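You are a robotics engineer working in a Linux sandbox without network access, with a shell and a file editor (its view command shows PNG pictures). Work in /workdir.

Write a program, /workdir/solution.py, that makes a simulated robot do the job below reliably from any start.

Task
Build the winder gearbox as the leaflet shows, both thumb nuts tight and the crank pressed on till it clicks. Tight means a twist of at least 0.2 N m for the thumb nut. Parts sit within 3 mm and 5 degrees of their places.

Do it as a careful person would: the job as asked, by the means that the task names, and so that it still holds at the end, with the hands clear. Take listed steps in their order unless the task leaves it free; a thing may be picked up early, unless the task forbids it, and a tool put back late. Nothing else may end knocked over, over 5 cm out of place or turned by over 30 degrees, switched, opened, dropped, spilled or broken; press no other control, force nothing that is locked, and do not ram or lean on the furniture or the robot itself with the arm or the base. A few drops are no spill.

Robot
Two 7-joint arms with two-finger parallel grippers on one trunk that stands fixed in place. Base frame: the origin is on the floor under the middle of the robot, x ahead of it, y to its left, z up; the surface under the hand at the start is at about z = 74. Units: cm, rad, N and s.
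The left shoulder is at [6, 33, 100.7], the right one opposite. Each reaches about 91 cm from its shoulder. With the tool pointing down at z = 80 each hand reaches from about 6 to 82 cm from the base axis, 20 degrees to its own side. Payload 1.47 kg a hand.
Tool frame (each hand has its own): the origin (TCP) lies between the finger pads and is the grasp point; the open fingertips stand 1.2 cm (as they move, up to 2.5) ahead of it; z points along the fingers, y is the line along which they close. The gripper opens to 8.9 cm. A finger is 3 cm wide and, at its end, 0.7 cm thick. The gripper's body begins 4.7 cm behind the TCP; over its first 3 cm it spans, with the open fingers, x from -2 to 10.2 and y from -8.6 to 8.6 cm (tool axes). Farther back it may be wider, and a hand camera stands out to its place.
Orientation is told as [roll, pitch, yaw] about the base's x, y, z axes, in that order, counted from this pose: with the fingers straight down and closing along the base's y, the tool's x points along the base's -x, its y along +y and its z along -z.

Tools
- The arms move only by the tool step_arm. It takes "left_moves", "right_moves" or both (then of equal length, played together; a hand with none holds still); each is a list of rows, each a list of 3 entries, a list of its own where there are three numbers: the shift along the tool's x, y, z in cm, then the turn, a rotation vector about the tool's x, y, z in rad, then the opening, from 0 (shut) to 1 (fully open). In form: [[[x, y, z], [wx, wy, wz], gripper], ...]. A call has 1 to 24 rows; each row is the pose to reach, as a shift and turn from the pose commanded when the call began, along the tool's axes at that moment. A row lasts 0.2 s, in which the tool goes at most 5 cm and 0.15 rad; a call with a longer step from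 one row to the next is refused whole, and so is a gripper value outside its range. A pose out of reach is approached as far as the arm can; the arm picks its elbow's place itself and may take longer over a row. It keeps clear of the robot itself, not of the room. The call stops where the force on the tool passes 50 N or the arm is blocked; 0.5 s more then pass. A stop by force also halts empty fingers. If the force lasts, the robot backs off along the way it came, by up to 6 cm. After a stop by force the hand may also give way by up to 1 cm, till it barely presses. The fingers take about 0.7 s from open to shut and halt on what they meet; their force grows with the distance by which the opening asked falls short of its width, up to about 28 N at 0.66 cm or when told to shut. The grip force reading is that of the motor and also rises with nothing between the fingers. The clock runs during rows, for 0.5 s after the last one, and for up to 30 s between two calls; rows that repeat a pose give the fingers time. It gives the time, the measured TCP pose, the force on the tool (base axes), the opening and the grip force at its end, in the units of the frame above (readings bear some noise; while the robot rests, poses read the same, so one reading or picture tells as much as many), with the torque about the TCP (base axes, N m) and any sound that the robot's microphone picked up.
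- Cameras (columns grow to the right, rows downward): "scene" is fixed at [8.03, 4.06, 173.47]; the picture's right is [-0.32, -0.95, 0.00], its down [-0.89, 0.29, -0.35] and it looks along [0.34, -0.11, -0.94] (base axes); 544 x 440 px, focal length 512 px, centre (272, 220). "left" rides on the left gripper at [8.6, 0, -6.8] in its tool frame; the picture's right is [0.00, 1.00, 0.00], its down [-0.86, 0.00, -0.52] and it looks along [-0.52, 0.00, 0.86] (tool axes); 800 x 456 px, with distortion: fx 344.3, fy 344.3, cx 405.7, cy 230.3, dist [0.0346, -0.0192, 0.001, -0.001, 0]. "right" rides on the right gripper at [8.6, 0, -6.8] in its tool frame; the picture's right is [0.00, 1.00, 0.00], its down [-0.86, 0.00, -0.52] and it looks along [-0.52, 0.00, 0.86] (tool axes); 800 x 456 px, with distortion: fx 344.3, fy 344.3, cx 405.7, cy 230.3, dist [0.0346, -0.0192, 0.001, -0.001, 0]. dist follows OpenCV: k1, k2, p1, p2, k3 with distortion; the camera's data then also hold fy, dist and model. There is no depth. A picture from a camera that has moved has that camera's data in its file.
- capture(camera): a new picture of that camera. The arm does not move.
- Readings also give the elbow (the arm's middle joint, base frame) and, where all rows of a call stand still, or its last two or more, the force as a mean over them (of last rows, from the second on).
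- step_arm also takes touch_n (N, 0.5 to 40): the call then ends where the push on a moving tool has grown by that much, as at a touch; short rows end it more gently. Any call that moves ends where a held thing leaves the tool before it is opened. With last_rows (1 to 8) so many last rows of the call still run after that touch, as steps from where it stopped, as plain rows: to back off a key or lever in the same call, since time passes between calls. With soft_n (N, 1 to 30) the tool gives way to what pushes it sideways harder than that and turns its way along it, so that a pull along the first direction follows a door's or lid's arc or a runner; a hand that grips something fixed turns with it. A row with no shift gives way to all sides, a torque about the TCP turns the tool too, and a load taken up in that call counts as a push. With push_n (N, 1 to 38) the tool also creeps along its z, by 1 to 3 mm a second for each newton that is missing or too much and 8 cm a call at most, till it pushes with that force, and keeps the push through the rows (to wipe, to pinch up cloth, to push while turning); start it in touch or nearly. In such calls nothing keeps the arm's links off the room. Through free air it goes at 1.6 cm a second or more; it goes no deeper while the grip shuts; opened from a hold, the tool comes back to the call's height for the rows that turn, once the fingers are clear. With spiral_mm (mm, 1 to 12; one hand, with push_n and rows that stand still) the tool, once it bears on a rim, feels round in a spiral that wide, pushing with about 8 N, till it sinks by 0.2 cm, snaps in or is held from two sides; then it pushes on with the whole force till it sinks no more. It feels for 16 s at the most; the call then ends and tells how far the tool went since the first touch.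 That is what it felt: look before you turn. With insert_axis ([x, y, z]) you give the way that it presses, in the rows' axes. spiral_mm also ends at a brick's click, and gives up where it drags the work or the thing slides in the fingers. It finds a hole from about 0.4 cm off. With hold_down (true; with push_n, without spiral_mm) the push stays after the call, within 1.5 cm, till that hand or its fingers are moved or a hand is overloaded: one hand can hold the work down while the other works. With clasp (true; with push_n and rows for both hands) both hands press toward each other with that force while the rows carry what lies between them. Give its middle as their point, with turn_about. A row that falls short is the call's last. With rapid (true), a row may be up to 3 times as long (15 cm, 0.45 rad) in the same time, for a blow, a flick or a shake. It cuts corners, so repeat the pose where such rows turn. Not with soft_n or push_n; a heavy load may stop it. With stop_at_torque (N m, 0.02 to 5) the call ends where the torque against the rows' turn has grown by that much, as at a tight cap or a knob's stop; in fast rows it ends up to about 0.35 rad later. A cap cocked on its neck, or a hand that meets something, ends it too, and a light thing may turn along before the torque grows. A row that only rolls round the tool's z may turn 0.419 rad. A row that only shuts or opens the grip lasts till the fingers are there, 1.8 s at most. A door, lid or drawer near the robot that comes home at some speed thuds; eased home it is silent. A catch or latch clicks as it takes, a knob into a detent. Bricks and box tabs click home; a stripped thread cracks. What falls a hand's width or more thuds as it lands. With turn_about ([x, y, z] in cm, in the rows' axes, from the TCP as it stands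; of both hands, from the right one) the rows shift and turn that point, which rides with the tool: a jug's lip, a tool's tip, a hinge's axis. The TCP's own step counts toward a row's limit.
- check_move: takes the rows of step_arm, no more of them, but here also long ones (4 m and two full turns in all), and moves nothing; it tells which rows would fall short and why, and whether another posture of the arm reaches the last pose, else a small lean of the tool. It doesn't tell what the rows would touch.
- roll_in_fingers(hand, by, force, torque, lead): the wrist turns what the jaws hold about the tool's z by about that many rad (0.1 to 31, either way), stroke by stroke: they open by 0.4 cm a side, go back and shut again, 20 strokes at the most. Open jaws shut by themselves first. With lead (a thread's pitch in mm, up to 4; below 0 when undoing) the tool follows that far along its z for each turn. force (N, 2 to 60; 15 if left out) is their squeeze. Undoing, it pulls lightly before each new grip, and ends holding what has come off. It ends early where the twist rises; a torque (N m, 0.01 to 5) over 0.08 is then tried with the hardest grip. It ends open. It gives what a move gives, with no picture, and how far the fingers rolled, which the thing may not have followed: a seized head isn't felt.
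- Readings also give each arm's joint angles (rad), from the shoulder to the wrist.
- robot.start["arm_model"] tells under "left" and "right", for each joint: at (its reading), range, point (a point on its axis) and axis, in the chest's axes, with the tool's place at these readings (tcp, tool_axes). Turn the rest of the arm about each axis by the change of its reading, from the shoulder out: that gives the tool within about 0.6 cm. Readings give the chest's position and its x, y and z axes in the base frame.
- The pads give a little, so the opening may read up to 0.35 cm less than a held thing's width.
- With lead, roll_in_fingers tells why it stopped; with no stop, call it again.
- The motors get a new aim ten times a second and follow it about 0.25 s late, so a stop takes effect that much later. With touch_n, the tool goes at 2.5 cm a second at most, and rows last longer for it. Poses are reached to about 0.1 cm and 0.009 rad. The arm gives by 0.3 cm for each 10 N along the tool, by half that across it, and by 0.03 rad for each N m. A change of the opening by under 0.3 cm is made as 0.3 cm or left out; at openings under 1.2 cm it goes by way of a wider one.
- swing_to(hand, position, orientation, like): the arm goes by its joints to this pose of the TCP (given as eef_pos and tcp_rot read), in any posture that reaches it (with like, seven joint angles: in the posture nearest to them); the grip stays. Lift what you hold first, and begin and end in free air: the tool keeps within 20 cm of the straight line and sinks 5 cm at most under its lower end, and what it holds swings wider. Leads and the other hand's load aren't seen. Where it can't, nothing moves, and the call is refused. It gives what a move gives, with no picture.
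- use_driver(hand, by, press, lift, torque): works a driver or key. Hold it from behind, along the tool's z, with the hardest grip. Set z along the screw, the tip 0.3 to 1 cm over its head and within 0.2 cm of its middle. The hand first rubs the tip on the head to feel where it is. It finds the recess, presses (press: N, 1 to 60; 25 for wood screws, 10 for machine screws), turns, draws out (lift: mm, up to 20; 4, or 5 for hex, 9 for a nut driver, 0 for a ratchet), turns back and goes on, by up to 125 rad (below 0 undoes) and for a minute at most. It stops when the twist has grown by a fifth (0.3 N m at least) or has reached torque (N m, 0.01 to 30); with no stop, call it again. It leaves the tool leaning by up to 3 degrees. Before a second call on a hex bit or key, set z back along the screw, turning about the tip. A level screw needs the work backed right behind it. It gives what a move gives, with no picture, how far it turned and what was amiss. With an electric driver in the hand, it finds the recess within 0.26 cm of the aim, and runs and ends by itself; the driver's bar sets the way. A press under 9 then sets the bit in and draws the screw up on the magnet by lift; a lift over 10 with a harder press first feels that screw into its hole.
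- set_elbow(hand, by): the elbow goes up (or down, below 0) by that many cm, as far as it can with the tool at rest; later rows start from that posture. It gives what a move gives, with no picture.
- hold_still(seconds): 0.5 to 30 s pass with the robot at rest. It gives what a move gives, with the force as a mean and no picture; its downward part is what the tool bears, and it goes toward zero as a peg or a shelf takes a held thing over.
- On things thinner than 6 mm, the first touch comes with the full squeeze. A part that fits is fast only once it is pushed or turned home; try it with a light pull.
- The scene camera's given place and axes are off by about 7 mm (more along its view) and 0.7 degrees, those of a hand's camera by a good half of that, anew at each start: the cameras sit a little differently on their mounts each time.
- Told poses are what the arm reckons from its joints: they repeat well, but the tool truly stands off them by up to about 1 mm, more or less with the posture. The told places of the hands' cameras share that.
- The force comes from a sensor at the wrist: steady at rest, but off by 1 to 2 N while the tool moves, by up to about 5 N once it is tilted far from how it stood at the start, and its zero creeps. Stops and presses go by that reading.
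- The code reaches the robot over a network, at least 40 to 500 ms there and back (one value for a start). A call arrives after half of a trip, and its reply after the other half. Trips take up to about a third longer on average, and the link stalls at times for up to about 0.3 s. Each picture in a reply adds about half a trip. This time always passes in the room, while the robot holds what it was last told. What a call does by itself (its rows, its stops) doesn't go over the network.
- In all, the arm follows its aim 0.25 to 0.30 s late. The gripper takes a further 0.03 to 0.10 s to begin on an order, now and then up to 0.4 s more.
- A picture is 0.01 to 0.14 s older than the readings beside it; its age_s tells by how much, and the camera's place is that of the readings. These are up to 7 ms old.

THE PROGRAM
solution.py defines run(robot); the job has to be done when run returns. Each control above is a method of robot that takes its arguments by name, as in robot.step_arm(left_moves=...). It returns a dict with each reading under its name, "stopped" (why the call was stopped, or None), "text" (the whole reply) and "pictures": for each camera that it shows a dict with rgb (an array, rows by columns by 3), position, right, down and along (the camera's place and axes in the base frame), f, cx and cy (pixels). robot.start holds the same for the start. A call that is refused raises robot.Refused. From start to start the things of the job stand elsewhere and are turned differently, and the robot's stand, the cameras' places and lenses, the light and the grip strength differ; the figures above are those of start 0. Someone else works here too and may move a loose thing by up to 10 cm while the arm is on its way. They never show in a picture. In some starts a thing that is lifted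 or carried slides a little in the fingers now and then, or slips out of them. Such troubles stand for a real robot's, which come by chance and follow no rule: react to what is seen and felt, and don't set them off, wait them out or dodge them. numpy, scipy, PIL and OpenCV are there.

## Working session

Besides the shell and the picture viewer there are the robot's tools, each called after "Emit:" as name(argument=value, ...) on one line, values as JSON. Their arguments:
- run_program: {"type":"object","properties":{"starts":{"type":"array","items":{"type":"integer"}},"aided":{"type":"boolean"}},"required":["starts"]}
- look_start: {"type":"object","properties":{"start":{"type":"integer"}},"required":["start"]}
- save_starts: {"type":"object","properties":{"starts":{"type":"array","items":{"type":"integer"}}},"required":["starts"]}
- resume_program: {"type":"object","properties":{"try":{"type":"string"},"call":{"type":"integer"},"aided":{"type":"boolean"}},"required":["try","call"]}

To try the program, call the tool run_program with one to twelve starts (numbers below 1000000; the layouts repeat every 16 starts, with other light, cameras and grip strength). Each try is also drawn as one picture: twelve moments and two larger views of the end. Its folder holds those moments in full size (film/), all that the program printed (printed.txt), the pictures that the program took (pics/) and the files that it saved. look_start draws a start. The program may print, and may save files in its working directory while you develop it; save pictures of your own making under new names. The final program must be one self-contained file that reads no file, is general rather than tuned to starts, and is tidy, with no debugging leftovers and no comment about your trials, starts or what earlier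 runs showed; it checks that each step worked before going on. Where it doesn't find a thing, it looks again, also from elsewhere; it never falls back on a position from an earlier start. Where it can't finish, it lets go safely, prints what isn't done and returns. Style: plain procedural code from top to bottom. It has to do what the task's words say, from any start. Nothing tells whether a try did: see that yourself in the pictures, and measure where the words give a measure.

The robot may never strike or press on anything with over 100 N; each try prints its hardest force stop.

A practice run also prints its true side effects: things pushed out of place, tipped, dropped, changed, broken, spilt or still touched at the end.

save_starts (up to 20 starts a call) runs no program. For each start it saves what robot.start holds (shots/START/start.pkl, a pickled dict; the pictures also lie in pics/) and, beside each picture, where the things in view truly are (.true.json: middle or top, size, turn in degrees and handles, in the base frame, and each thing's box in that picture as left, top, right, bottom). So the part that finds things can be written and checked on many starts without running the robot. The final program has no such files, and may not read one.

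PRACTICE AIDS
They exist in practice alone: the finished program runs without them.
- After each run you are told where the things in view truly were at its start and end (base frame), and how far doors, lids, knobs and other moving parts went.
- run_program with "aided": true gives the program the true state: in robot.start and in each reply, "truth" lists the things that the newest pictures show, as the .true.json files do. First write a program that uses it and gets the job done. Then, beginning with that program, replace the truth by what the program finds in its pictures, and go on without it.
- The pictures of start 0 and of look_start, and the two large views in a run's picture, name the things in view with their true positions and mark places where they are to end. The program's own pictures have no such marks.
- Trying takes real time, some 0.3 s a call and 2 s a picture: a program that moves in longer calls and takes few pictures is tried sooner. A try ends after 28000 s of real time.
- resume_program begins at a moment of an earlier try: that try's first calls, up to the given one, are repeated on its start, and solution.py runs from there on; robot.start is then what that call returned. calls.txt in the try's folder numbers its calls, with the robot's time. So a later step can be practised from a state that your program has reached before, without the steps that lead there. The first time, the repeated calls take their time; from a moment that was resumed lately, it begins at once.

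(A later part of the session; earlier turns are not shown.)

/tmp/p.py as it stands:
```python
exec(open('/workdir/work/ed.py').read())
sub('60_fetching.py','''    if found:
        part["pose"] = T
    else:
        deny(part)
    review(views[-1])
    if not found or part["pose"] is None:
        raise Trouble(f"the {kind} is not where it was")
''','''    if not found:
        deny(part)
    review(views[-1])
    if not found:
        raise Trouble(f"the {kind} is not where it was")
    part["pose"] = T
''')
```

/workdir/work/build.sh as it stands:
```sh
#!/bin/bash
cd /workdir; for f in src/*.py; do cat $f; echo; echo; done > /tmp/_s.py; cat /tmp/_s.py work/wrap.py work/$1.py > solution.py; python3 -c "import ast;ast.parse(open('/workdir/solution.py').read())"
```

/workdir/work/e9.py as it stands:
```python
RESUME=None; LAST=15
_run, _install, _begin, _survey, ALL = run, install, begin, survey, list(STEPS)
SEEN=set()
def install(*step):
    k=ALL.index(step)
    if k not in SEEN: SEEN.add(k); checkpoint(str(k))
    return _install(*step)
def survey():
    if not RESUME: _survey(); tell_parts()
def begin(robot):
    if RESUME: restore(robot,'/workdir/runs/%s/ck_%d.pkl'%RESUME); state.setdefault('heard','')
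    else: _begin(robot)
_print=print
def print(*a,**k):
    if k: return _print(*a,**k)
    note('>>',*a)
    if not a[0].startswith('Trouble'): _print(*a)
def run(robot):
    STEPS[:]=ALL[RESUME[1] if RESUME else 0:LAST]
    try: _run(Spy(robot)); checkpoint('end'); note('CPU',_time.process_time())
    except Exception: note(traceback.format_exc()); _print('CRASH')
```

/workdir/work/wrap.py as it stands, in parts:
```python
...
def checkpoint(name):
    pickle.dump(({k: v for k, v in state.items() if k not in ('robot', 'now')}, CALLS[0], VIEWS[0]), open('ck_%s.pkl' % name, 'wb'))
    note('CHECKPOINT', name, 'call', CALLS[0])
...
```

Emit:
run_program(starts=[439,440,441,442,443,444,445,446,447,448,449,450])

```text
start 439: the program ran to its end; ended at 1177 s after 552 calls; force stops 0; side effects: none; picture: runs/050_start439/film.png
truly, at the start (base frame, cm): crank gear middle [76.3, 16.9, 78.2], turned 136.0 degrees; double gear middle [53.7, -8.3, 77.0], turned -172.0 degrees; spool pinion middle [78.8, -5.6, 77.0], turned 74.0 degrees; ball bearing middle [63.9, -29.2, 74.4], turned 156.0 degrees; ball bearing middle [89.2, -37.8, 74.4], turned -65.0 degrees; ball bearing middle [60.4, -3.9, 74.4], turned -88.0 degrees; ball bearing middle [70.6, -28.9, 74.4], turned -172.0 degrees; ball bearing middle [65.7, -46.1, 74.4], turned -73.0 degrees; ball bearing middle [79.4, -11.4, 74.4], turned 44.0 degrees; bearing plate middle [56.4, 18.3, 74.4], turned -129.0 degrees; spacer tube middle [57.0, -27.8, 76.0], turned 21.0 degrees; spacer tube middle [68.8, 13.1, 76.3], turned 155.0 degrees; thumb nut middle [72.1, -47.2, 74.6], turned 169.0 degrees; thumb nut middle [72.1, -34.1, 74.6], turned 95.0 degrees; crank middle [53.4, 4.2,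 74.9], turned 63.0 degrees; gearbox base middle [68.5, -12.0, 77.8], turned -90.0 degrees
truly, at the end (base frame, cm): crank gear middle [68.6, -8.4, 79.3], turned 93.0 degrees; double gear middle [68.6, -12.0, 78.3], turned 172.0 degrees; spool pinion middle [68.6, -15.6, 78.3], turned -43.0 degrees; ball bearing middle [68.6, -8.4, 75.9], turned -21.0 degrees; ball bearing middle [68.6, -8.4, 80.8], turned 170.0 degrees; ball bearing middle [68.6, -15.6, 75.9], turned -165.0 degrees; ball bearing middle [68.6, -15.6, 80.8], turned -45.0 degrees; ball bearing middle [68.6, -12.0, 80.8], turned 75.0 degrees; bearing plate middle [68.6, -12.0, 80.4], turned 90.0 degrees; spacer tube middle [68.6, -20.2, 78.0], turned -159.0 degrees; spacer tube middle [68.6, -3.8, 78.0], turned 96.0 degrees; thumb nut middle [68.5, -3.8, 81.5], turned -114.0 degrees; thumb nut middle [68.5, -20.2, 81.5], turned -94.0 degrees; crank middle [68.6, -10.5, 84.3], turned -90.0 degrees; brown mailer right front ear middle [50.6, 46.8, 74.1], turned to -0.0 degrees (shut 90.0, open 0.0); brown mailer front wall middle [50.5, 59.0, 74.1], turned to 0.0 degrees (shut 90.0, open 0.0)
truly, parts that move: brown mailer right front ear turns from 90 (shut) to 0 (open) degrees: -0 at the start, -0 to -0 on the way, -0 at the end; brown mailer front wall turns from 90 (shut) to 0 (open) degrees: 0 at the start, 0 to 0 on the way, 0 at the end
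Trouble: the plate is not where it was.
The gearbox is built: both thumb nuts are tight and the crank has clicked.

start 440: the program ran to its end; ended at 1486 s after 577 calls; force stops 0; side effects: none; picture: runs/050_start440/film.png
truly, at the start (base frame, cm): crank gear middle [54.8, 21.2, 78.3], turned -86.0 degrees; double gear middle [55.4, 8.7, 77.3], turned -28.0 degrees; spool pinion middle [67.4, 3.9, 77.0], turned 162.0 degrees; ball bearing middle [49.9, -7.1, 74.4], turned 20.0 degrees; ball bearing middle [62.1, -22.3, 74.4], turned -162.0 degrees; ball bearing middle [60.6, -39.6, 74.4], turned -33.0 degrees; ball bearing middle [67.6, -11.8, 74.4], turned 144.0 degrees; ball bearing middle [44.1, -13.1, 74.4], turned 52.0 degrees; ball bearing middle [54.7, -22.8, 74.4], turned -39.0 degrees; bearing plate middle [42.5, 3.0, 74.4], turned 90.0 degrees; spacer tube middle [70.5, 26.1, 76.0], turned -91.0 degrees; spacer tube middle [46.7, 18.7, 76.0], turned -55.0 degrees; thumb nut middle [37.9, -19.0, 74.6], turned -150.0 degrees; thumb nut middle [61.0, -28.6, 74.6], turned 12.0 degrees; crank middle [66.7, 31.3, 74.9], turned 0.0 degrees; gear holder middle [59.2, 17.9, 74.7], turned -90.0 degrees
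truly, at the end (base frame, cm): crank gear middle [58.5, -3.3, 79.3], turned 163.0 degrees; double gear middle [58.5, -6.9, 78.3], turned 6.0 degrees; spool pinion middle [58.5, -10.6, 78.3], turned -158.0 degrees; ball bearing middle [58.5, -10.6, 75.9], turned -45.0 degrees; ball bearing middle [58.5, -3.4, 75.9], turned 16.0 degrees; ball bearing middle [58.5, -3.3, 80.8], turned 171.0 degrees; ball bearing middle [58.5, -10.6, 80.8], turned -162.0 degrees; ball bearing middle [58.5, -6.9, 80.8], turned -43.0 degrees; bearing plate middle [58.5, -6.9, 80.4], turned 90.0 degrees; spacer tube middle [58.5, 1.2, 78.0], turned -38.0 degrees; spacer tube middle [58.5, -15.2, 78.0], turned 80.0 degrees; thumb nut middle [58.5, 1.3, 81.5], turned 177.0 degrees; thumb nut middle [58.5, -15.1, 81.5], turned -179.0 degrees; crank middle [58.5, -5.4, 84.3], turned -90.0 degrees; brown mailer right front ear middle [40.6, 51.8, 74.1], turned to -0.0 degrees (shut 90.0, open 0.0); brown mailer right inner wall middle [49.5, 44.9, 74.1], turned to 0.0 degrees (shut 90.0, open 0.0)
truly, parts that move: brown mailer right front ear turns from 90 (shut) to 0 (open) degrees: -0 at the start, -0 to -0 on the way, -0 at the end; brown mailer right inner wall turns from 90 (shut) to 0 (open) degrees: 0 at the start, 0 to 0 on the way, 0 at the end
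Trouble: the crank gear is not where it was.
Trouble: the spacer has slipped out of the fingers.
Trouble: the thumb nut is not home, and 0.0 cm off its height.
Trouble: the crank has slipped out of the fingers.
Trouble: the fingers met something at the crank.
Trouble: the crank is not where it was.
Trouble: the fingers met something at the crank.
Trouble: the fingers met something at the crank.
Trouble: the fingers met something at the crank.
The gearbox is built: both thumb nuts are tight and the crank has clicked.

start 441: the program ran to its end; ended at 1413 s after 593 calls; force stops 0; side effects: none; picture: runs/050_start441/film.png
truly, at the start (base frame, cm): crank gear middle [60.9, 33.6, 77.9], turned -70.0 degrees; double gear middle [43.1, -6.0, 77.0], turned -126.0 degrees; spool pinion middle [62.9, 8.9, 77.0], turned -93.0 degrees; ball bearing middle [47.2, -27.9, 74.4], turned 175.0 degrees; ball bearing middle [44.4, -13.3, 74.4], turned -5.0 degrees; ball bearing middle [53.2, -26.8, 74.4], turned -59.0 degrees; ball bearing middle [64.7, -11.8, 74.4], turned -14.0 degrees; ball bearing middle [60.6, -22.7, 74.4], turned -141.0 degrees; ball bearing middle [36.7, -25.9, 74.4], turned 154.0 degrees; bearing plate middle [42.5, 10.5, 74.4], turned 96.0 degrees; spacer tube middle [34.1, 5.3, 76.0], turned -82.0 degrees; spacer tube middle [62.3, -7.4, 76.0], turned -43.0 degrees; thumb nut middle [34.0, -12.3, 74.6], turned -73.0 degrees; crank middle [42.6, 29.0, 74.9], turned -88.0 degrees; gear holder middle [54.2, 17.9, 74.7], turned -90.0 degrees; gearbox base middle [53.5, -7.0, 77.8], turned -90.0 degrees
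truly, at the end (base frame, cm): crank gear middle [53.5, -3.4, 79.3], turned 112.0 degrees; double gear middle [53.4, -6.9, 78.3], turned -166.0 degrees; spool pinion middle [53.4, -10.6, 78.3], turned -87.0 degrees; ball bearing middle [53.4, -7.0, 80.8], turned -166.0 degrees; ball bearing middle [53.4, -10.6, 75.9], turned -40.0 degrees; ball bearing middle [53.4, -10.6, 80.8], turned -25.0 degrees; ball bearing middle [53.4, -6.9, 75.9], turned -48.0 degrees; ball bearing middle [53.5, -3.3, 75.9], turned 43.0 degrees; ball bearing middle [53.4, -3.4, 80.8], turned 75.0 degrees; bearing plate middle [53.4, -6.9, 80.4], turned 90.0 degrees; spacer tube middle [53.5, 1.3, 78.0], turned 142.0 degrees; spacer tube middle [53.3, -15.2, 78.0], turned 107.0 degrees; thumb nut middle [53.3, -15.1, 81.5], turned -23.0 degrees; thumb nut middle [53.5, 1.3, 81.5], turned -159.0 degrees; crank middle [53.5, -5.4, 84.3], turned -90.0 degrees; brown mailer right inner wall middle [44.5, 44.8, 74.1], turned to 0.0 degrees (shut 90.0, open 0.0)
truly, parts that move: brown mailer right inner wall turns from 90 (shut) to 0 (open) degrees: 0 at the start, 0 to 0 on the way, 0 at the end; brown mailer right wall top turns from 90 (shut) to 0 (open) degrees: 0 at the start, 0 to 0 on the way, 0 at the end
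Trouble: the double gear does not go in.
Trouble: the spacer does not go in.
Trouble: the plate does not go in.
Trouble: the bearing has slipped out of the fingers.
Trouble: the bearing has slipped out of the fingers.
Trouble: the bearing has slipped out of the fingers.
Trouble: the bearing has slipped out of the fingers.
Trouble: the thumb nut has slipped out of the fingers.
Trouble: the thumb nut has slipped out of the fingers.
Trouble: the thumb nut is not home, and -0.0 cm off its height.
The gearbox is built: both thumb nuts are tight and the crank has clicked.

start 442: the program ran to its end; ended at 953 s after 460 calls; force stops 0; side effects: none; picture: runs/050_start442/film.png
truly, at the start (base frame, cm): crank gear middle [38.9, -10.6, 77.9], turned 113.0 degrees; double gear middle [72.7, 19.9, 77.0], turned 35.0 degrees; spool pinion middle [64.7, 32.5, 77.0], turned -71.0 degrees; ball bearing middle [74.7, -34.0, 74.4], turned 9.0 degrees; ball bearing middle [38.6, -33.2, 74.4], turned 154.0 degrees; ball bearing middle [68.0, -34.1, 74.4], turned -160.0 degrees; ball bearing middle [61.7, 2.7, 74.4], turned 162.0 degrees; ball bearing middle [58.7, -39.2, 74.4], turned -123.0 degrees; ball bearing middle [57.7, -26.4, 74.4], turned 141.0 degrees; bearing plate middle [38.8, 24.1, 74.4], turned -46.0 degrees; spacer tube middle [66.4, 20.8, 76.0], turned 49.0 degrees; spacer tube middle [34.3, 0.3, 76.0], turned 153.0 degrees; thumb nut middle [63.1, -9.8, 74.6], turned 150.0 degrees; thumb nut middle [47.1, -22.9, 74.6], turned 64.0 degrees; crank middle [53.7, 22.5, 75.2], turned -108.0 degrees; gearbox base middle [53.5, -7.0, 77.8], turned -90.0 degrees
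truly, at the end (base frame, cm): crank gear middle [53.5, -3.5, 79.3], turned -7.0 degrees; double gear middle [53.5, -7.1, 78.3], turned 44.0 degrees; spool pinion middle [53.5, -10.7, 78.4], turned -63.0 degrees; ball bearing middle [53.5, -3.5, 80.8], turned 15.0 degrees; ball bearing middle [53.5, -3.5, 75.9], turned 2.0 degrees; ball bearing middle [53.5, -10.7, 80.8], turned 17.0 degrees; ball bearing middle [53.5, -10.7, 75.9], turned 86.0 degrees; ball bearing middle [53.6, -7.1, 80.8], turned -94.0 degrees; bearing plate middle [53.5, -7.1, 80.4], turned -90.0 degrees; spacer tube middle [53.6, 1.1, 78.0], turned -116.0 degrees; spacer tube middle [53.5, -15.3, 78.0], turned 18.0 degrees; thumb nut middle [53.4, -15.3, 81.5], turned 5.0 degrees; thumb nut middle [53.6, 1.1, 81.5], turned -52.0 degrees; crank middle [53.5, -5.5, 84.3], turned -90.0 degrees; brown mailer right inner wall middle [44.5, 44.8, 74.1], turned to 0.0 degrees (shut 90.0, open 0.0); red bracket middle [49.0, 36.2, 75.0], turned -98.0 degrees
truly, parts that move: brown mailer right front ear turns from 90 (shut) to 0 (open) degrees: -0 at the start, -0 to -0 on the way, -0 at the end; brown mailer right inner wall turns from 90 (shut) to 0 (open) degrees: 0 at the start, 0 to 0 on the way, 0 at the end; brown mailer right back ear turns from 90 (shut) to 0 (open) degrees: 0 at the start, 0 to 0 on the way, 0 at the end
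Trouble: the fingers met something at the crank.
The gearbox is built: both thumb nuts are tight and the crank has clicked.

start 443: the program ran to its end; ended at 1046 s after 485 calls; force stops 0; side effects: none; picture: runs/050_start443/film.png
truly, at the start (base frame, cm): crank gear middle [86.3, 21.2, 77.9], turned -180.0 degrees; double gear middle [57.5, 20.2, 77.3], turned 135.0 degrees; spool pinion middle [70.5, 20.3, 75.1], turned 111.0 degrees; ball bearing middle [64.3, -31.4, 74.4], turned 95.0 degrees; ball bearing middle [42.8, -14.1, 74.4], turned -52.0 degrees; ball bearing middle [71.6, -15.1, 74.4], turned -161.0 degrees; ball bearing middle [47.4, -26.4, 74.4], turned -86.0 degrees; ball bearing middle [66.5, -41.9, 74.4], turned -177.0 degrees; ball bearing middle [69.7, -28.2, 74.4], turned -107.0 degrees; bearing plate middle [49.5, -3.3, 74.4], turned 86.0 degrees; spacer tube middle [72.7, 25.4, 76.0], turned -54.0 degrees; spacer tube middle [71.2, 5.0, 76.0], turned -115.0 degrees; thumb nut middle [66.2, -22.2, 74.6], turned -72.0 degrees; thumb nut middle [54.1, -30.0, 74.6], turned 22.0 degrees; crank middle [48.6, 30.0, 74.9], turned 132.0 degrees; brown mailer front wall middle [45.5, 64.0, 74.1], turned to 0.0 degrees (shut 90.0, open 0.0)
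truly, at the end (base frame, cm): crank gear middle [63.5, -3.3, 79.3], turned -58.0 degrees; double gear middle [63.5, -6.9, 78.3], turned 146.0 degrees; spool pinion middle [63.5, -10.6, 78.3], turned -112.0 degrees; ball bearing middle [63.5, -10.6, 80.8], turned -82.0 degrees; ball bearing middle [63.5, -10.6, 75.9], turned 126.0 degrees; ball bearing middle [63.5, -7.0, 80.8], turned -82.0 degrees; ball bearing middle [63.5, -3.3, 80.8], turned 31.0 degrees; ball bearing middle [63.5, -3.3, 75.9], turned 76.0 degrees; bearing plate middle [63.5, -7.0, 80.4], turned 90.0 degrees; spacer tube middle [63.5, 1.2, 78.0], turned 143.0 degrees; spacer tube middle [63.5, -15.1, 78.0], turned 159.0 degrees; thumb nut middle [63.5, -15.2, 81.5], turned 99.0 degrees; thumb nut middle [63.5, 1.2, 81.5], turned -93.0 degrees; crank middle [63.5, -5.4, 84.3], turned -89.0 degrees; brown mailer right inner wall middle [54.5, 44.8, 74.1], turned to 0.0 degrees (shut 90.0, open 0.0); brown mailer right wall top middle [54.5, 48.0, 74.1], turned to 0.0 degrees (shut 90.0, open 0.0)
truly, parts that move: brown mailer front wall turns from 90 (shut) to 0 (open) degrees: 0 at the start, 0 to 0 on the way, 0 at the end; brown mailer right front ear turns from 90 (shut) to 0 (open) degrees: -0 at the start, -0 to -0 on the way, -0 at the end; brown mailer right inner wall turns from 90 (shut) to 0 (open) degrees: 0 at the start, 0 to 0 on the way, 0 at the end; brown mailer right wall top turns from 90 (shut) to 0 (open) degrees: 0 at the start, 0 to 0 on the way, 0 at the end
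Trouble: the spacer has slipped out of the fingers.
The gearbox is built: both thumb nuts are tight and the crank has clicked.

start 444: the program ran to its end; ended at 4664 s after 2274 calls; force stops 0; side effects: gb nut1 on the floor; picture: runs/050_start444/film.png
truly, at the start (base frame, cm): crank gear middle [66.9, 24.3, 78.2], turned -58.0 degrees; double gear middle [72.5, 12.1, 77.0], turned -38.0 degrees; spool pinion middle [73.5, -5.5, 77.0], turned 124.0 degrees; ball bearing middle [54.7, -6.1, 74.4], turned 158.0 degrees; ball bearing middle [66.0, -28.8, 74.4], turned 16.0 degrees; ball bearing middle [53.0, -35.2, 74.4], turned -121.0 degrees; ball bearing middle [74.6, 2.6, 74.4], turned -163.0 degrees; ball bearing middle [73.9, -30.5, 74.4], turned -63.0 degrees; ball bearing middle [74.6, -16.8, 74.4], turned 90.0 degrees; bearing plate middle [53.7, 19.9, 74.4], turned 93.0 degrees; spacer tube middle [59.8, 24.3, 76.3], turned -107.0 degrees; spacer tube middle [73.2, 23.6, 76.0], turned 117.0 degrees; thumb nut middle [43.5, -22.8, 74.6], turned -153.0 degrees; thumb nut middle [55.7, -23.5, 74.6], turned -145.0 degrees; crank middle [45.4, 13.6, 74.9], turned 25.0 degrees; gearbox base middle [63.5, -7.0, 77.8], turned -90.0 degrees
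truly, at the end (base frame, cm): crank gear middle [63.5, -3.3, 79.3], turned 139.0 degrees; double gear middle [63.5, -7.0, 78.4], turned -12.0 degrees; spool pinion middle [63.5, -10.6, 78.3], turned -62.0 degrees; ball bearing middle [63.5, -10.6, 75.9], turned 91.0 degrees; ball bearing middle [63.5, -3.3, 75.9], turned -165.0 degrees; ball bearing middle [63.5, -7.0, 80.8], turned -106.0 degrees; ball bearing middle [63.5, -3.3, 80.8], turned 121.0 degrees; ball bearing middle [63.5, -10.6, 80.8], turned 117.0 degrees; bearing plate middle [63.5, -7.0, 80.4], turned 90.0 degrees; spacer tube middle [63.5, -15.2, 78.0], turned 27.0 degrees; spacer tube middle [63.5, 1.2, 78.0], turned -48.0 degrees; thumb nut middle [41.5, -1.5, 0.6], turned -46.0 degrees; thumb nut middle [63.5, -15.2, 81.5], turned -58.0 degrees; crank middle [45.4, 13.6, 74.9], turned 25.0 degrees; brown mailer right inner wall middle [54.5, 44.9, 74.1], turned to 0.0 degrees (shut 90.0, open 0.0); brown mailer right wall top middle [54.5, 48.0, 74.1], turned to 0.0 degrees (shut 90.0, open 0.0)
truly, parts that move: brown mailer right front ear turns from 90 (shut) to 0 (open) degrees: -0 at the start, -0 to -0 on the way, -0 at the end; brown mailer right inner wall turns from 90 (shut) to 0 (open) degrees: 0 at the start, 0 to 0 on the way, 0 at the end; brown mailer right wall top turns from 90 (shut) to 0 (open) degrees: 0 at the start, 0 to 0 on the way, 0 at the end
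Trouble: the bearing has slipped out of the fingers.
Trouble: the thumb nut has slipped out of the fingers.
Trouble: the thumb nut has slipped out of the fingers.
Trouble: the thumb nut does not take the thread this way up.
Trouble: the thumb nut has slipped out of the fingers.
Trouble: no thumb nut is to be had.
Trouble: no thumb nut is to be had.
Trouble: no thumb nut is to be had.
Trouble: no thumb nut is to be had.
Trouble: no thumb nut is to be had.
Trouble: no thumb nut is to be had.
Trouble: no thumb nut is to be had.
Trouble: no thumb nut is to be had.
Trouble: no thumb nut is to be had.
Not fitted: thumb nut, crank.

start 445: the program ran to its end; ended at 3074 s after 1422 calls; force stops 0; side effects: none; picture: runs/050_start445/film.png
truly, at the start (base frame, cm): crank gear middle [36.6, -9.0, 77.9], turned -35.0 degrees; double gear middle [73.1, 13.5, 77.0], turned -24.0 degrees; spool pinion middle [41.8, 23.6, 75.1], turned -144.0 degrees; ball bearing middle [55.1, -30.0, 74.4], turned 56.0 degrees; ball bearing middle [63.8, -34.0, 74.4], turned -172.0 degrees; ball bearing middle [50.4, -41.3, 74.4], turned -119.0 degrees; ball bearing middle [45.8, -34.3, 74.4], turned 44.0 degrees; ball bearing middle [44.3, -7.9, 74.4], turned -111.0 degrees; ball bearing middle [73.6, -42.3, 74.4], turned 71.0 degrees; bearing plate middle [37.9, 15.8, 74.4], turned -90.0 degrees; spacer tube middle [39.5, 0.4, 76.0], turned -155.0 degrees; spacer tube middle [43.4, 16.4, 76.0], turned -130.0 degrees; thumb nut middle [41.6, -18.7, 74.6], turned -150.0 degrees; thumb nut middle [33.5, -24.0, 74.6], turned -91.0 degrees; crank middle [70.0, 26.6, 74.9], turned 139.0 degrees; gearbox base middle [53.5, -12.0, 77.8], turned -90.0 degrees
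truly, at the end (base frame, cm): crank gear middle [36.6, -9.0, 77.9], turned -35.0 degrees; double gear middle [82.1, 13.0, 76.8], turned -27.0 degrees; spool pinion middle [53.5, -15.5, 78.3], turned 119.0 degrees; ball bearing middle [53.5, -12.0, 75.9], turned 54.0 degrees; ball bearing middle [63.8, -34.0, 74.4], turned -172.0 degrees; ball bearing middle [50.4, -41.3, 74.4], turned -119.0 degrees; ball bearing middle [53.5, -8.3, 75.9], turned -134.0 degrees; ball bearing middle [53.5, -15.6, 75.9], turned -165.0 degrees; ball bearing middle [73.6, -42.3, 74.4], turned 71.0 degrees; bearing plate middle [37.9, 15.8, 74.4], turned -90.0 degrees; spacer tube middle [39.5, 0.4, 76.0], turned -155.0 degrees; spacer tube middle [43.4, 16.4, 76.0], turned -130.0 degrees; thumb nut middle [41.6, -18.7, 74.6], turned -150.0 degrees; thumb nut middle [33.5, -24.0, 74.6], turned -91.0 degrees; crank middle [70.0, 26.6, 74.9], turned 139.0 degrees; brown mailer right front ear middle [35.6, 46.8, 74.1], turned to -0.0 degrees (shut 90.0, open 0.0)
truly, parts that move: brown mailer right front ear turns from 90 (shut) to 0 (open) degrees: -0 at the start, -0 to -0 on the way, -0 at the end; brown mailer right wall top turns from 90 (shut) to 0 (open) degrees: 0 at the start, 0 to 0 on the way, 0 at the end
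Trouble: the double gear is not where it was.
Trouble: no double gear is to be had.
Trouble: no double gear is to be had.
Trouble: no double gear is to be had.
Trouble: no double gear is to be had.
Trouble: no double gear is to be had.
Trouble: no double gear is to be had.
Trouble: no double gear is to be had.
Trouble: no double gear is to be had.
Trouble: no double gear is to be had.
Trouble: no double gear is to be had.
Trouble: no double gear is to be had.
Not fitted: double gear, crank gear, spacer, spacer, plate, bearing, bearing, bearing, thumb nut, thumb nut, crank.

start 446: the program ran to its end; ended at 1136 s after 464 calls; force stops 0; side effects: none; picture: runs/050_start446/film.png
truly, at the start (base frame, cm): crank gear middle [34.9, 20.2, 77.9], turned 19.0 degrees; double gear middle [66.6, 19.0, 77.0], turned 167.0 degrees; spool pinion middle [54.0, 6.8, 77.3], turned -35.0 degrees; ball bearing middle [41.0, -13.7, 74.4], turned -53.0 degrees; ball bearing middle [61.5, -42.9, 74.4], turned -19.0 degrees; ball bearing middle [43.4, -20.3, 74.4], turned 82.0 degrees; ball bearing middle [42.7, -53.9, 74.4], turned -137.0 degrees; ball bearing middle [59.0, -33.6, 74.4], turned 4.0 degrees; ball bearing middle [47.0, -38.5, 74.4], turned 100.0 degrees; bearing plate middle [42.4, 1.9, 74.4], turned -90.0 degrees; spacer tube middle [46.5, 18.1, 76.0], turned 121.0 degrees; spacer tube middle [61.3, -13.1, 76.0], turned 138.0 degrees; thumb nut middle [44.5, -30.1, 74.6], turned 21.0 degrees; thumb nut middle [34.5, -35.4, 74.6], turned -33.0 degrees; crank middle [34.8, -6.7, 74.9], turned 64.0 degrees; gear holder middle [55.4, 8.2, 74.7], turned -94.0 degrees
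truly, at the end (base frame, cm): crank gear middle [53.6, -13.4, 79.3], turned 29.0 degrees; double gear middle [53.6, -17.0, 78.3], turned 0.0 degrees; spool pinion middle [53.5, -20.7, 78.3], turned 147.0 degrees; ball bearing middle [53.6, -17.0, 80.8], turned -16.0 degrees; ball bearing middle [53.5, -20.6, 75.9], turned 66.0 degrees; ball bearing middle [53.6, -13.4, 80.8], turned -160.0 degrees; ball bearing middle [53.6, -13.4, 75.9], turned -166.0 degrees; ball bearing middle [53.5, -20.6, 80.8], turned -78.0 degrees; bearing plate middle [53.5, -17.0, 80.4], turned -90.0 degrees; spacer tube middle [53.6, -8.8, 78.0], turned -29.0 degrees; spacer tube middle [53.5, -25.2, 78.0], turned -118.0 degrees; thumb nut middle [53.5, -25.2, 81.5], turned -174.0 degrees; thumb nut middle [53.6, -8.8, 81.5], turned 72.0 degrees; crank middle [53.6, -15.5, 84.3], turned -90.0 degrees; brown mailer right outer wall middle [44.5, 41.2, 74.1], turned to 0.0 degrees (shut 90.0, open 0.0); brown mailer right wall top middle [44.5, 38.0, 74.1], turned to 0.0 degrees (shut 90.0, open 0.0)
truly, parts that move: brown mailer right outer wall turns from 90 (shut) to 0 (open) degrees: 0 at the start, 0 to 0 on the way, 0 at the end; brown mailer right front ear turns from 90 (shut) to 0 (open) degrees: -0 at the start, -0 to -0 on the way, -0 at the end; brown mailer right wall top turns from 90 (shut) to 0 (open) degrees: 0 at the start, 0 to 0 on the way, 0 at the end
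Trouble: the spool pinion has slipped out of the fingers.
The gearbox is built: both thumb nuts are tight and the crank has clicked.

start 447: the program ran to its end; ended at 1421 s after 648 calls; force stops 0; side effects: none; picture: runs/050_start447/film.png
truly, at the start (base frame, cm): crank gear middle [43.3, 9.5, 77.9], turned 83.0 degrees; double gear middle [55.5, 29.0, 77.0], turned 178.0 degrees; spool pinion middle [75.5, 29.1, 77.0], turned -167.0 degrees; ball bearing middle [55.5, -30.6, 74.4], turned 5.0 degrees; ball bearing middle [57.1, -23.3, 74.4], turned -119.0 degrees; ball bearing middle [60.3, -43.0, 74.4], turned -72.0 degrees; ball bearing middle [50.7, -17.6, 74.4], turned -57.0 degrees; ball bearing middle [74.4, -43.0, 74.4], turned -124.0 degrees; ball bearing middle [63.2, -30.3, 74.4], turned -130.0 degrees; bearing plate middle [52.9, 15.2, 74.4], turned -90.0 degrees; spacer tube middle [84.8, 15.4, 76.0], turned -95.0 degrees; spacer tube middle [73.3, 2.5, 76.0], turned 38.0 degrees; thumb nut middle [55.3, -40.8, 74.6], turned -15.0 degrees; thumb nut middle [70.0, -33.7, 74.6], turned 0.0 degrees; crank middle [51.1, -6.0, 74.9], turned 74.0 degrees; gearbox base middle [63.5, -7.0, 77.8], turned -90.0 degrees
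truly, at the end (base frame, cm): crank gear middle [63.5, -3.3, 79.3], turned -66.0 degrees; double gear middle [63.5, -6.9, 78.3], turned -169.0 degrees; spool pinion middle [63.4, -10.5, 78.3], turned -115.0 degrees; ball bearing middle [63.5, -10.5, 80.8], turned -174.0 degrees; ball bearing middle [63.5, -6.9, 80.8], turned 27.0 degrees; ball bearing middle [63.4, -10.5, 75.9], turned -75.0 degrees; ball bearing middle [63.5, -3.3, 80.8], turned 48.0 degrees; ball bearing middle [63.5, -3.3, 75.9], turned 45.0 degrees; bearing plate middle [63.5, -6.9, 80.4], turned -90.0 degrees; spacer tube middle [63.6, 1.3, 78.0], turned 40.0 degrees; spacer tube middle [63.4, -15.1, 78.0], turned 112.0 degrees; thumb nut middle [63.5, 1.3, 81.5], turned -55.0 degrees; thumb nut middle [63.4, -15.1, 81.5], turned -177.0 degrees; crank middle [63.5, -5.4, 84.3], turned -90.0 degrees; brown mailer right inner wall middle [54.5, 44.8, 74.1], turned to 0.0 degrees (shut 90.0, open 0.0); red bracket middle [59.0, 36.2, 75.0], turned -98.0 degrees
truly, parts that move: brown mailer right front ear turns from 90 (shut) to 0 (open) degrees: -0 at the start, -0 to -0 on the way, -0 at the end; brown mailer right inner wall turns from 90 (shut) to 0 (open) degrees: 0 at the start, 0 to 0 on the way, 0 at the end
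Trouble: the plate has slipped out of the fingers.
Trouble: the plate is not where it was.
Trouble: the plate is not where it was.
Trouble: the plate is not where it was.
Trouble: the bearing has slipped out of the fingers.
The gearbox is built: both thumb nuts are tight and the crank has clicked.

start 448: the program ran to its end; ended at 988 s after 466 calls; force stops 0; side effects: none; picture: runs/050_start448/film.png
truly, at the start (base frame, cm): crank gear middle [67.8, 23.0, 77.9], turned 9.0 degrees; double gear middle [48.2, 28.7, 77.0], turned 162.0 degrees; spool pinion middle [47.5, 18.3, 77.3], turned -5.0 degrees; ball bearing middle [32.3, -27.7, 74.4], turned 153.0 degrees; ball bearing middle [38.7, -14.9, 74.4], turned 76.0 degrees; ball bearing middle [32.0, -36.5, 74.4], turned 152.0 degrees; ball bearing middle [45.0, -31.0, 74.4], turned 55.0 degrees; ball bearing middle [52.0, -26.3, 74.4], turned -136.0 degrees; ball bearing middle [57.5, -9.4, 74.4], turned -51.0 degrees; bearing plate middle [37.5, 11.9, 74.4], turned -92.0 degrees; spacer tube middle [37.5, -6.1, 76.0], turned 173.0 degrees; spacer tube middle [57.5, 12.7, 76.0], turned 134.0 degrees; thumb nut middle [28.1, -6.1, 74.6], turned -164.0 degrees; thumb nut middle [47.9, -43.2, 74.6], turned -137.0 degrees; crank middle [32.7, 27.9, 74.9], turned -94.0 degrees; gear holder middle [47.3, 16.4, 74.7], turned -87.0 degrees
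truly, at the end (base frame, cm): crank gear middle [48.5, -3.3, 79.3], turned -154.0 degrees; double gear middle [48.5, -7.0, 78.3], turned 159.0 degrees; spool pinion middle [48.5, -10.6, 78.3], turned 38.0 degrees; ball bearing middle [48.5, -10.6, 80.8], turned -26.0 degrees; ball bearing middle [48.5, -7.0, 80.8], turned -176.0 degrees; ball bearing middle [48.5, -3.3, 80.8], turned -163.0 degrees; ball bearing middle [48.5, -3.3, 75.9], turned -157.0 degrees; ball bearing middle [48.5, -10.6, 75.9], turned -98.0 degrees; bearing plate middle [48.5, -7.0, 80.4], turned -90.0 degrees; spacer tube middle [48.5, -15.2, 78.0], turned -53.0 degrees; spacer tube middle [48.5, 1.2, 78.0], turned 140.0 degrees; thumb nut middle [48.5, -15.2, 81.5], turned -114.0 degrees; thumb nut middle [48.5, 1.2, 81.5], turned 17.0 degrees; crank middle [48.5, -5.4, 84.3], turned -90.0 degrees; brown mailer right inner wall middle [39.5, 44.8, 74.1], turned to 0.0 degrees (shut 90.0, open 0.0); red bracket middle [44.0, 36.2, 75.0], turned -98.0 degrees
truly, parts that move: brown mailer right inner wall turns from 90 (shut) to 0 (open) degrees: 0 at the start, 0 to 0 on the way, 0 at the end
Trouble: the spacer has slipped out of the fingers.
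The gearbox is built: both thumb nuts are tight and the crank has clicked.

start 449: the program ran to its end; ended at 926 s after 427 calls; force stops 0; side effects: none; picture: runs/050_start449/film.png
truly, at the start (base frame, cm): crank gear middle [65.0, 17.5, 77.9], turned -100.0 degrees; double gear middle [62.1, 9.5, 77.4], turned -85.0 degrees; spool pinion middle [74.2, 16.7, 77.0], turned -128.0 degrees; ball bearing middle [45.7, -17.9, 74.4], turned 39.0 degrees; ball bearing middle [70.8, -26.0, 74.4], turned -157.0 degrees; ball bearing middle [52.4, -37.7, 74.4], turned 42.0 degrees; ball bearing middle [48.5, -30.1, 74.4], turned 154.0 degrees; ball bearing middle [50.0, -23.6, 74.4], turned 113.0 degrees; ball bearing middle [44.3, -38.8, 74.4], turned 11.0 degrees; bearing plate middle [47.7, 10.0, 74.4], turned -91.0 degrees; spacer tube middle [37.2, -11.1, 76.0], turned 61.0 degrees; spacer tube middle [67.5, -2.8, 76.0], turned -121.0 degrees; thumb nut middle [38.3, -20.3, 74.6], turned -43.0 degrees; thumb nut middle [62.4, -47.0, 74.6], turned -131.0 degrees; crank middle [46.8, -6.4, 74.9], turned -98.0 degrees; gear holder middle [58.2, 16.9, 74.7], turned -85.0 degrees
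truly, at the end (base frame, cm): crank gear middle [58.5, -8.5, 79.3], turned 98.0 degrees; double gear middle [58.4, -12.1, 78.3], turned -49.0 degrees; spool pinion middle [58.5, -15.7, 78.3], turned -78.0 degrees; ball bearing middle [58.5, -15.6, 75.9], turned 16.0 degrees; ball bearing middle [58.5, -8.5, 75.9], turned 15.0 degrees; ball bearing middle [58.4, -12.1, 80.8], turned 56.0 degrees; ball bearing middle [58.5, -15.7, 80.8], turned -43.0 degrees; ball bearing middle [58.5, -8.5, 80.8], turned -165.0 degrees; bearing plate middle [58.5, -12.1, 80.4], turned -90.0 degrees; spacer tube middle [58.4, -3.9, 78.0], turned -164.0 degrees; spacer tube middle [58.5, -20.3, 78.0], turned 29.0 degrees; thumb nut middle [58.5, -20.3, 81.5], turned -156.0 degrees; thumb nut middle [58.4, -3.9, 81.5], turned -19.0 degrees; crank middle [58.5, -10.5, 84.3], turned -89.0 degrees; red bracket middle [54.0, 31.2, 75.0], turned -98.0 degrees; gearbox base middle [58.5, -12.1, 77.8], turned -90.0 degrees
truly, parts that move: brown mailer right front ear turns from 90 (shut) to 0 (open) degrees: -0 at the start, -0 to -0 on the way, -0 at the end; brown mailer right inner wall turns from 90 (shut) to 0 (open) degrees: 0 at the start, 0 to 0 on the way, 0 at the end
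The gearbox is built: both thumb nuts are tight and the crank has clicked.

start 450: the program ran to its end; ended at 1126 s after 470 calls; force stops 0; side effects: none; picture: runs/050_start450/film.png
truly, at the start (base frame, cm): crank gear middle [67.2, -0.9, 77.9], turned 98.0 degrees; double gear middle [39.1, -11.6, 77.0], turned -70.0 degrees; spool pinion middle [77.5, 14.6, 77.0], turned 176.0 degrees; ball bearing middle [71.8, -43.0, 74.4], turned 95.0 degrees; ball bearing middle [59.4, -53.5, 74.4], turned -38.0 degrees; ball bearing middle [56.8, -43.1, 74.4], turned 177.0 degrees; ball bearing middle [48.0, -54.1, 74.4], turned 16.0 degrees; ball bearing middle [46.7, -42.0, 74.4], turned -45.0 degrees; ball bearing middle [66.7, -23.2, 74.4], turned -157.0 degrees; bearing plate middle [48.7, 3.5, 74.4], turned -90.0 degrees; spacer tube middle [67.8, -17.2, 76.0], turned -149.0 degrees; spacer tube middle [69.3, 14.0, 76.0], turned -86.0 degrees; thumb nut middle [38.2, -22.5, 74.6], turned 168.0 degrees; thumb nut middle [55.4, -35.6, 74.6], turned -93.0 degrees; crank middle [40.8, -2.2, 74.9], turned 53.0 degrees; gear holder middle [59.2, 7.9, 74.7], turned -90.0 degrees
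truly, at the end (base frame, cm): crank gear middle [58.5, -13.4, 79.3], turned -96.0 degrees; double gear middle [58.5, -17.0, 78.3], turned -110.0 degrees; spool pinion middle [58.5, -20.6, 78.3], turned 11.0 degrees; ball bearing middle [58.5, -20.6, 80.8], turned -73.0 degrees; ball bearing middle [58.5, -17.0, 80.8], turned -40.0 degrees; ball bearing middle [58.5, -13.4, 80.8], turned 2.0 degrees; ball bearing middle [58.5, -13.4, 75.9], turned 150.0 degrees; ball bearing middle [58.5, -20.6, 75.9], turned 135.0 degrees; bearing plate middle [58.5, -17.0, 80.4], turned -90.0 degrees; spacer tube middle [58.6, -25.2, 78.0], turned 16.0 degrees; spacer tube middle [58.5, -8.8, 78.0], turned 109.0 degrees; thumb nut middle [58.5, -8.8, 81.5], turned 69.0 degrees; thumb nut middle [58.5, -25.2, 81.5], turned 74.0 degrees; crank middle [58.5, -15.4, 84.3], turned -90.0 degrees; brown mailer right inner wall middle [49.5, 34.9, 74.1], turned to 0.0 degrees (shut 90.0, open 0.0); gearbox base middle [58.5, -17.0, 77.8], turned -90.0 degrees
truly, parts that move: brown mailer right front ear turns from 90 (shut) to 0 (open) degrees: -0 at the start, -0 to -0 on the way, -0 at the end; brown mailer right outer wall turns from 90 (shut) to 0 (open) degrees: 0 at the start, 0 to 0 on the way, 0 at the end; brown mailer right inner wall turns from 90 (shut) to 0 (open) degrees: 0 at the start, 0 to 0 on the way, 0 at the end
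The gearbox is built: both thumb nuts are tight and the crank has clicked.
```

View /workdir/runs/050_start445/film.png

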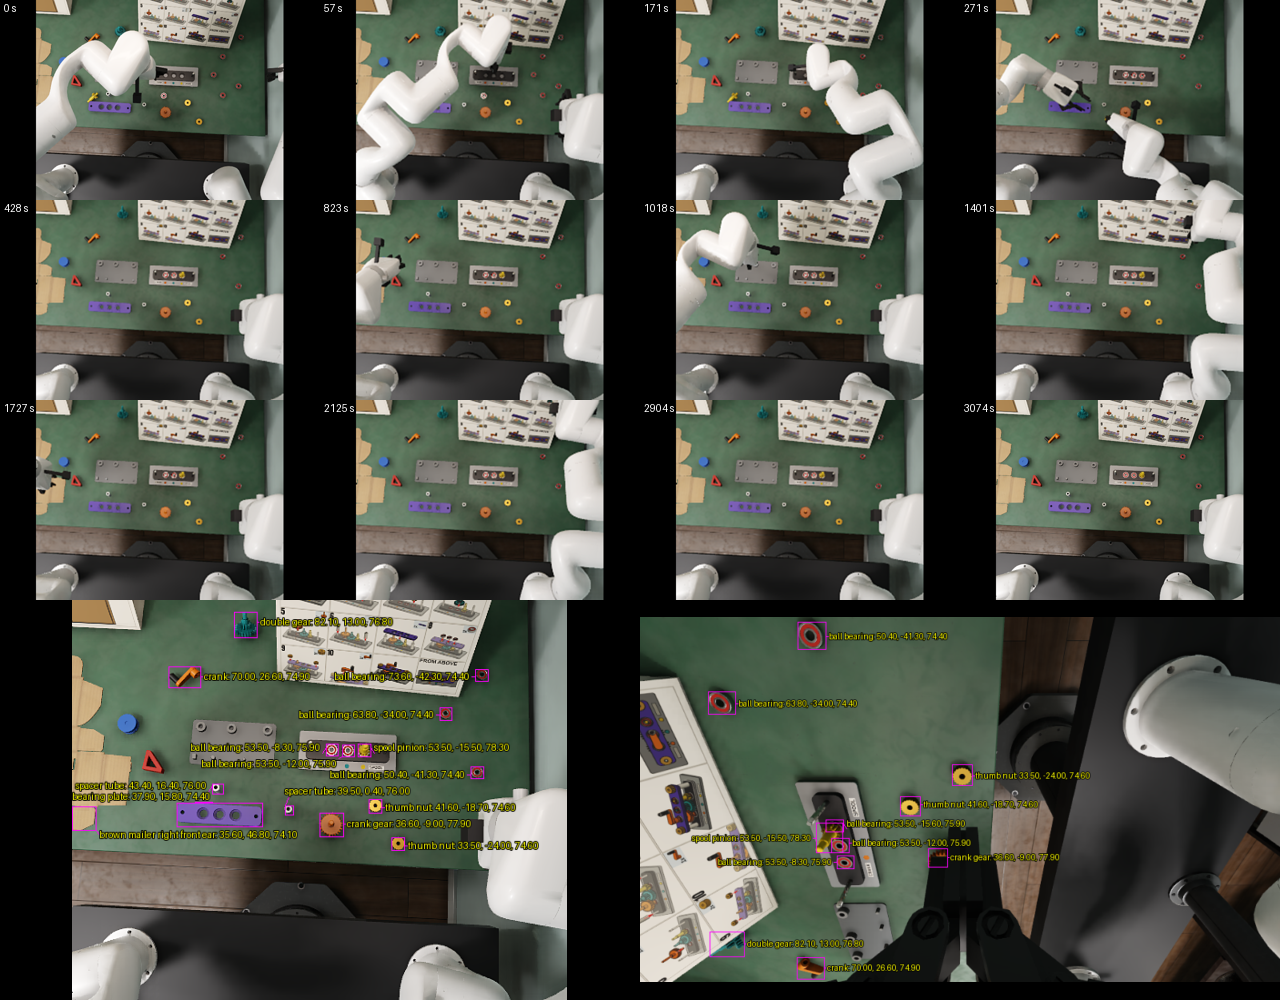

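```bash
cd /workdir; ls runs/050_start445 | head; ls runs/050_start445/pics | head -5; ls runs/050_start445/pics | wc -l; head -5 runs/050_start445/calls.txt | cut -c1-300; cat work/p.py; cat work/dev.py
```

```text
calls.txt
film
film.png
pics
printed.txt
solution.py
000_left.json
000_left.png
000_right.json
000_right.png
000_scene.json
1230
1 3.1 s swing_to
2 6.3 s swing_to
3 8.8 s swing_to
4 9.2 s capture
5 12.8 s swing_to
import sys,cv2,numpy as np,glob
d='/workdir/runs/'+sys.argv[1]+'/pics/'; ims=[]
for k in sys.argv[2:]:
    f=[x for x in glob.glob(d+'%03d_*.png'%int(k))][0]; im=cv2.resize(cv2.imread(f),(640,365),interpolation=cv2.INTER_AREA); cv2.putText(im,f.split('/')[-1],(2,14),0,0.5,(0,255,255)); ims.append(im)
while len(ims)%2: ims.append(ims[0]*0)
cv2.imwrite('/workdir/work/m.png',np.vstack([np.hstack(ims[k:k+2]) for k in range(0,len(ims),2)]))
import glob,pickle,json,time
for _f in sorted(glob.glob('/workdir/src/*.py')): exec(compile(open(_f).read(),_f,'exec'),globals())
np.set_printoptions(precision=3,suppress=True,linewidth=200)
def corr(c): return frame(c[:3],turn(c[3:]))
def pkl_view(f,hand,c):
    d=pickle.load(open(f,'rb')); l=d['last']
    tool=frame(l[hand+'_eef_pos'],Rotation.from_euler('xyz',l[hand+'_tcp_rot']).as_matrix()@FINGERS_DOWN)
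    return make_view(d['pic'],corr(c),1,tool,l[hand+'_grip_width'])
def overlay(view,items,size=260,zoom=3,centre=None,blockers=()):
    hid=hidden_mask(view,blockers); ms=[match_outline(view,k,T,hid,2)+[T] for k,T in items]
    if centre is None: 
        k,T=items[0]; centre=project(view,apply(T,np.vstack(PIECES[k]).mean(0) if k in PIECES else np.zeros(3)))
    o=np.array(centre)-size/2
    M=np.array([[zoom,0,-o[0]*zoom],[0,zoom,-o[1]*zoom]])
    im=cv2.warpAffine((view['rgb'][:,:,::-1]**0.8*255).astype(np.uint8),M,(int(size*zoom),int(size*zoom)),flags=cv2.INTER_CUBIC)
    for pts,n,e,f,T in ms:
        px=project(view,apply(T,pts)); ok=f&(np.abs(((px-e)*n).sum(1))<1)
        for p,k in zip(px,ok): cv2.circle(im,tuple(((p-o)*zoom*8).astype(int)),6,(0,255,0) if k else (255,0,255),-1,cv2.LINE_AA,3)
    return im
def grid(ims,cols,name='/workdir/work/m.png'):
    ims=list(ims)
    while len(ims)%cols: ims.append(ims[0]*0)
    cv2.imwrite(name,np.vstack([np.hstack(ims[k:k+cols]) for k in range(0,len(ims),cols)]))
def survey_views(d):
    return {h:[make_view(p,np.eye(4),1,T,w) for hh,p,T,w in pickle.load(open(d+'/survey.pkl','rb')) if hh==h] for h in HANDS}
NAMES={'ball bearing':'bearing','spacer tube':'spacer','bearing plate':'plate'}
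def truth(n):
    out=[]
    for f in glob.glob(f'/workdir/shots/{n%16}/pics/*.true.json'):
        d=json.load(open(f))
        for t in (d if isinstance(d,list) else d['things']):
            k=NAMES.get(t['name'],t['name'])
            if 'centre' in t and not any(k==o[0] and np.linalg.norm(o[1]-t['centre'])<0.3 for o in out): out.append((k,np.array(t['centre']),t.get('tilt'),t.get('yaw')))
    return out
def box_centre(k,T):
    P=np.vstack(BULK[k]); return apply(T,(P.min(0)+P.max(0))/2)
def load_view(d,k,C=None,B=None):
    hand,p,c,b,T,w=pickle.load(open(f'{d}/v{k:03d}.pkl','rb')); p['rgb']=cv2.imdecode(p['rgb'],1)
    v=make_view(p,c if C is None else C[hand],b if B is None else B[hand],T,w); v['hand']=hand; v['id']=k; return v
def load_ck(d,name):
    s,calls,nv=pickle.load(open(f'{d}/ck_{name}.pkl','rb')); state.update(s); return nv
def all_views(d):
    n=load_ck(d,'survey'); return [load_view(d,k,state['correction'],state['balance']) for k in range(1,n+1)]
```

```bash
cd /workdir; sed -e "1s/.*/RESUME=None; LAST=15/" work/e9.py > work/e16.py; cat >> work/e16.py <<'E'
_take_one=take_one
def take_one(kind,fitters):
    checkpoint('take')
    try: _take_one(kind,fitters)
    except Trouble as t:
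        if 'to be had' in str(t): raise RuntimeError('stop')
        raise
E
work/build.sh e16
```

```text
(no output)
```

Emit:
run_program(starts=[445])

```text
start 445: the program ran to its end; ended at 1084 s after 441 calls; force stops 0; side effects: none; picture: runs/051_start445/film.png
truly, at the start (base frame, cm): crank gear middle [36.6, -9.0, 77.9], turned -35.0 degrees; double gear middle [73.1, 13.5, 77.0], turned -24.0 degrees; spool pinion middle [41.8, 23.6, 75.1], turned -144.0 degrees; ball bearing middle [55.1, -30.0, 74.4], turned 56.0 degrees; ball bearing middle [63.8, -34.0, 74.4], turned -172.0 degrees; ball bearing middle [50.4, -41.3, 74.4], turned -119.0 degrees; ball bearing middle [45.8, -34.3, 74.4], turned 44.0 degrees; ball bearing middle [44.3, -7.9, 74.4], turned -111.0 degrees; ball bearing middle [73.6, -42.3, 74.4], turned 71.0 degrees; bearing plate middle [37.9, 15.8, 74.4], turned -90.0 degrees; spacer tube middle [39.5, 0.4, 76.0], turned -155.0 degrees; spacer tube middle [43.4, 16.4, 76.0], turned -130.0 degrees; thumb nut middle [41.6, -18.7, 74.6], turned -150.0 degrees; thumb nut middle [33.5, -24.0, 74.6], turned -91.0 degrees; crank middle [70.0, 26.6, 74.9], turned 139.0 degrees; gearbox base middle [53.5, -12.0, 77.8], turned -90.0 degrees
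truly, at the end (base frame, cm): crank gear middle [53.5, -8.4, 79.3], turned -159.0 degrees; double gear middle [53.6, -12.0, 78.3], turned -12.0 degrees; spool pinion middle [53.5, -15.6, 78.4], turned 109.0 degrees; ball bearing middle [53.6, -15.6, 80.8], turned 50.0 degrees; ball bearing middle [53.6, -12.0, 80.8], turned -105.0 degrees; ball bearing middle [53.5, -8.4, 75.9], turned -135.0 degrees; ball bearing middle [53.5, -15.6, 75.9], turned -165.0 degrees; ball bearing middle [53.6, -8.4, 80.8], turned 105.0 degrees; bearing plate middle [53.5, -12.0, 80.4], turned -90.0 degrees; spacer tube middle [53.5, -20.2, 78.0], turned -20.0 degrees; spacer tube middle [53.5, -3.8, 78.0], turned 80.0 degrees; thumb nut middle [53.5, -20.2, 81.5], turned -13.0 degrees; thumb nut middle [53.5, -3.8, 81.5], turned 154.0 degrees; crank middle [53.6, -10.5, 84.3], turned -89.0 degrees; brown mailer right front ear middle [35.6, 46.8, 74.1], turned to -0.0 degrees (shut 90.0, open 0.0); brown mailer right inner wall middle [44.5, 39.8, 74.1], turned to 0.0 degrees (shut 90.0, open 0.0)
truly, parts that move: brown mailer right front ear turns from 90 (shut) to 0 (open) degrees: -0 at the start, -0 to -0 on the way, -0 at the end; brown mailer right wall top turns from 90 (shut) to 0 (open) degrees: 0 at the start, 0 to 0 on the way, 0 at the end; brown mailer right inner wall turns from 90 (shut) to 0 (open) degrees: 0 at the start, 0 to 0 on the way, 0 at the end
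The gearbox is built: both thumb nuts are tight and the crank has clicked.
```

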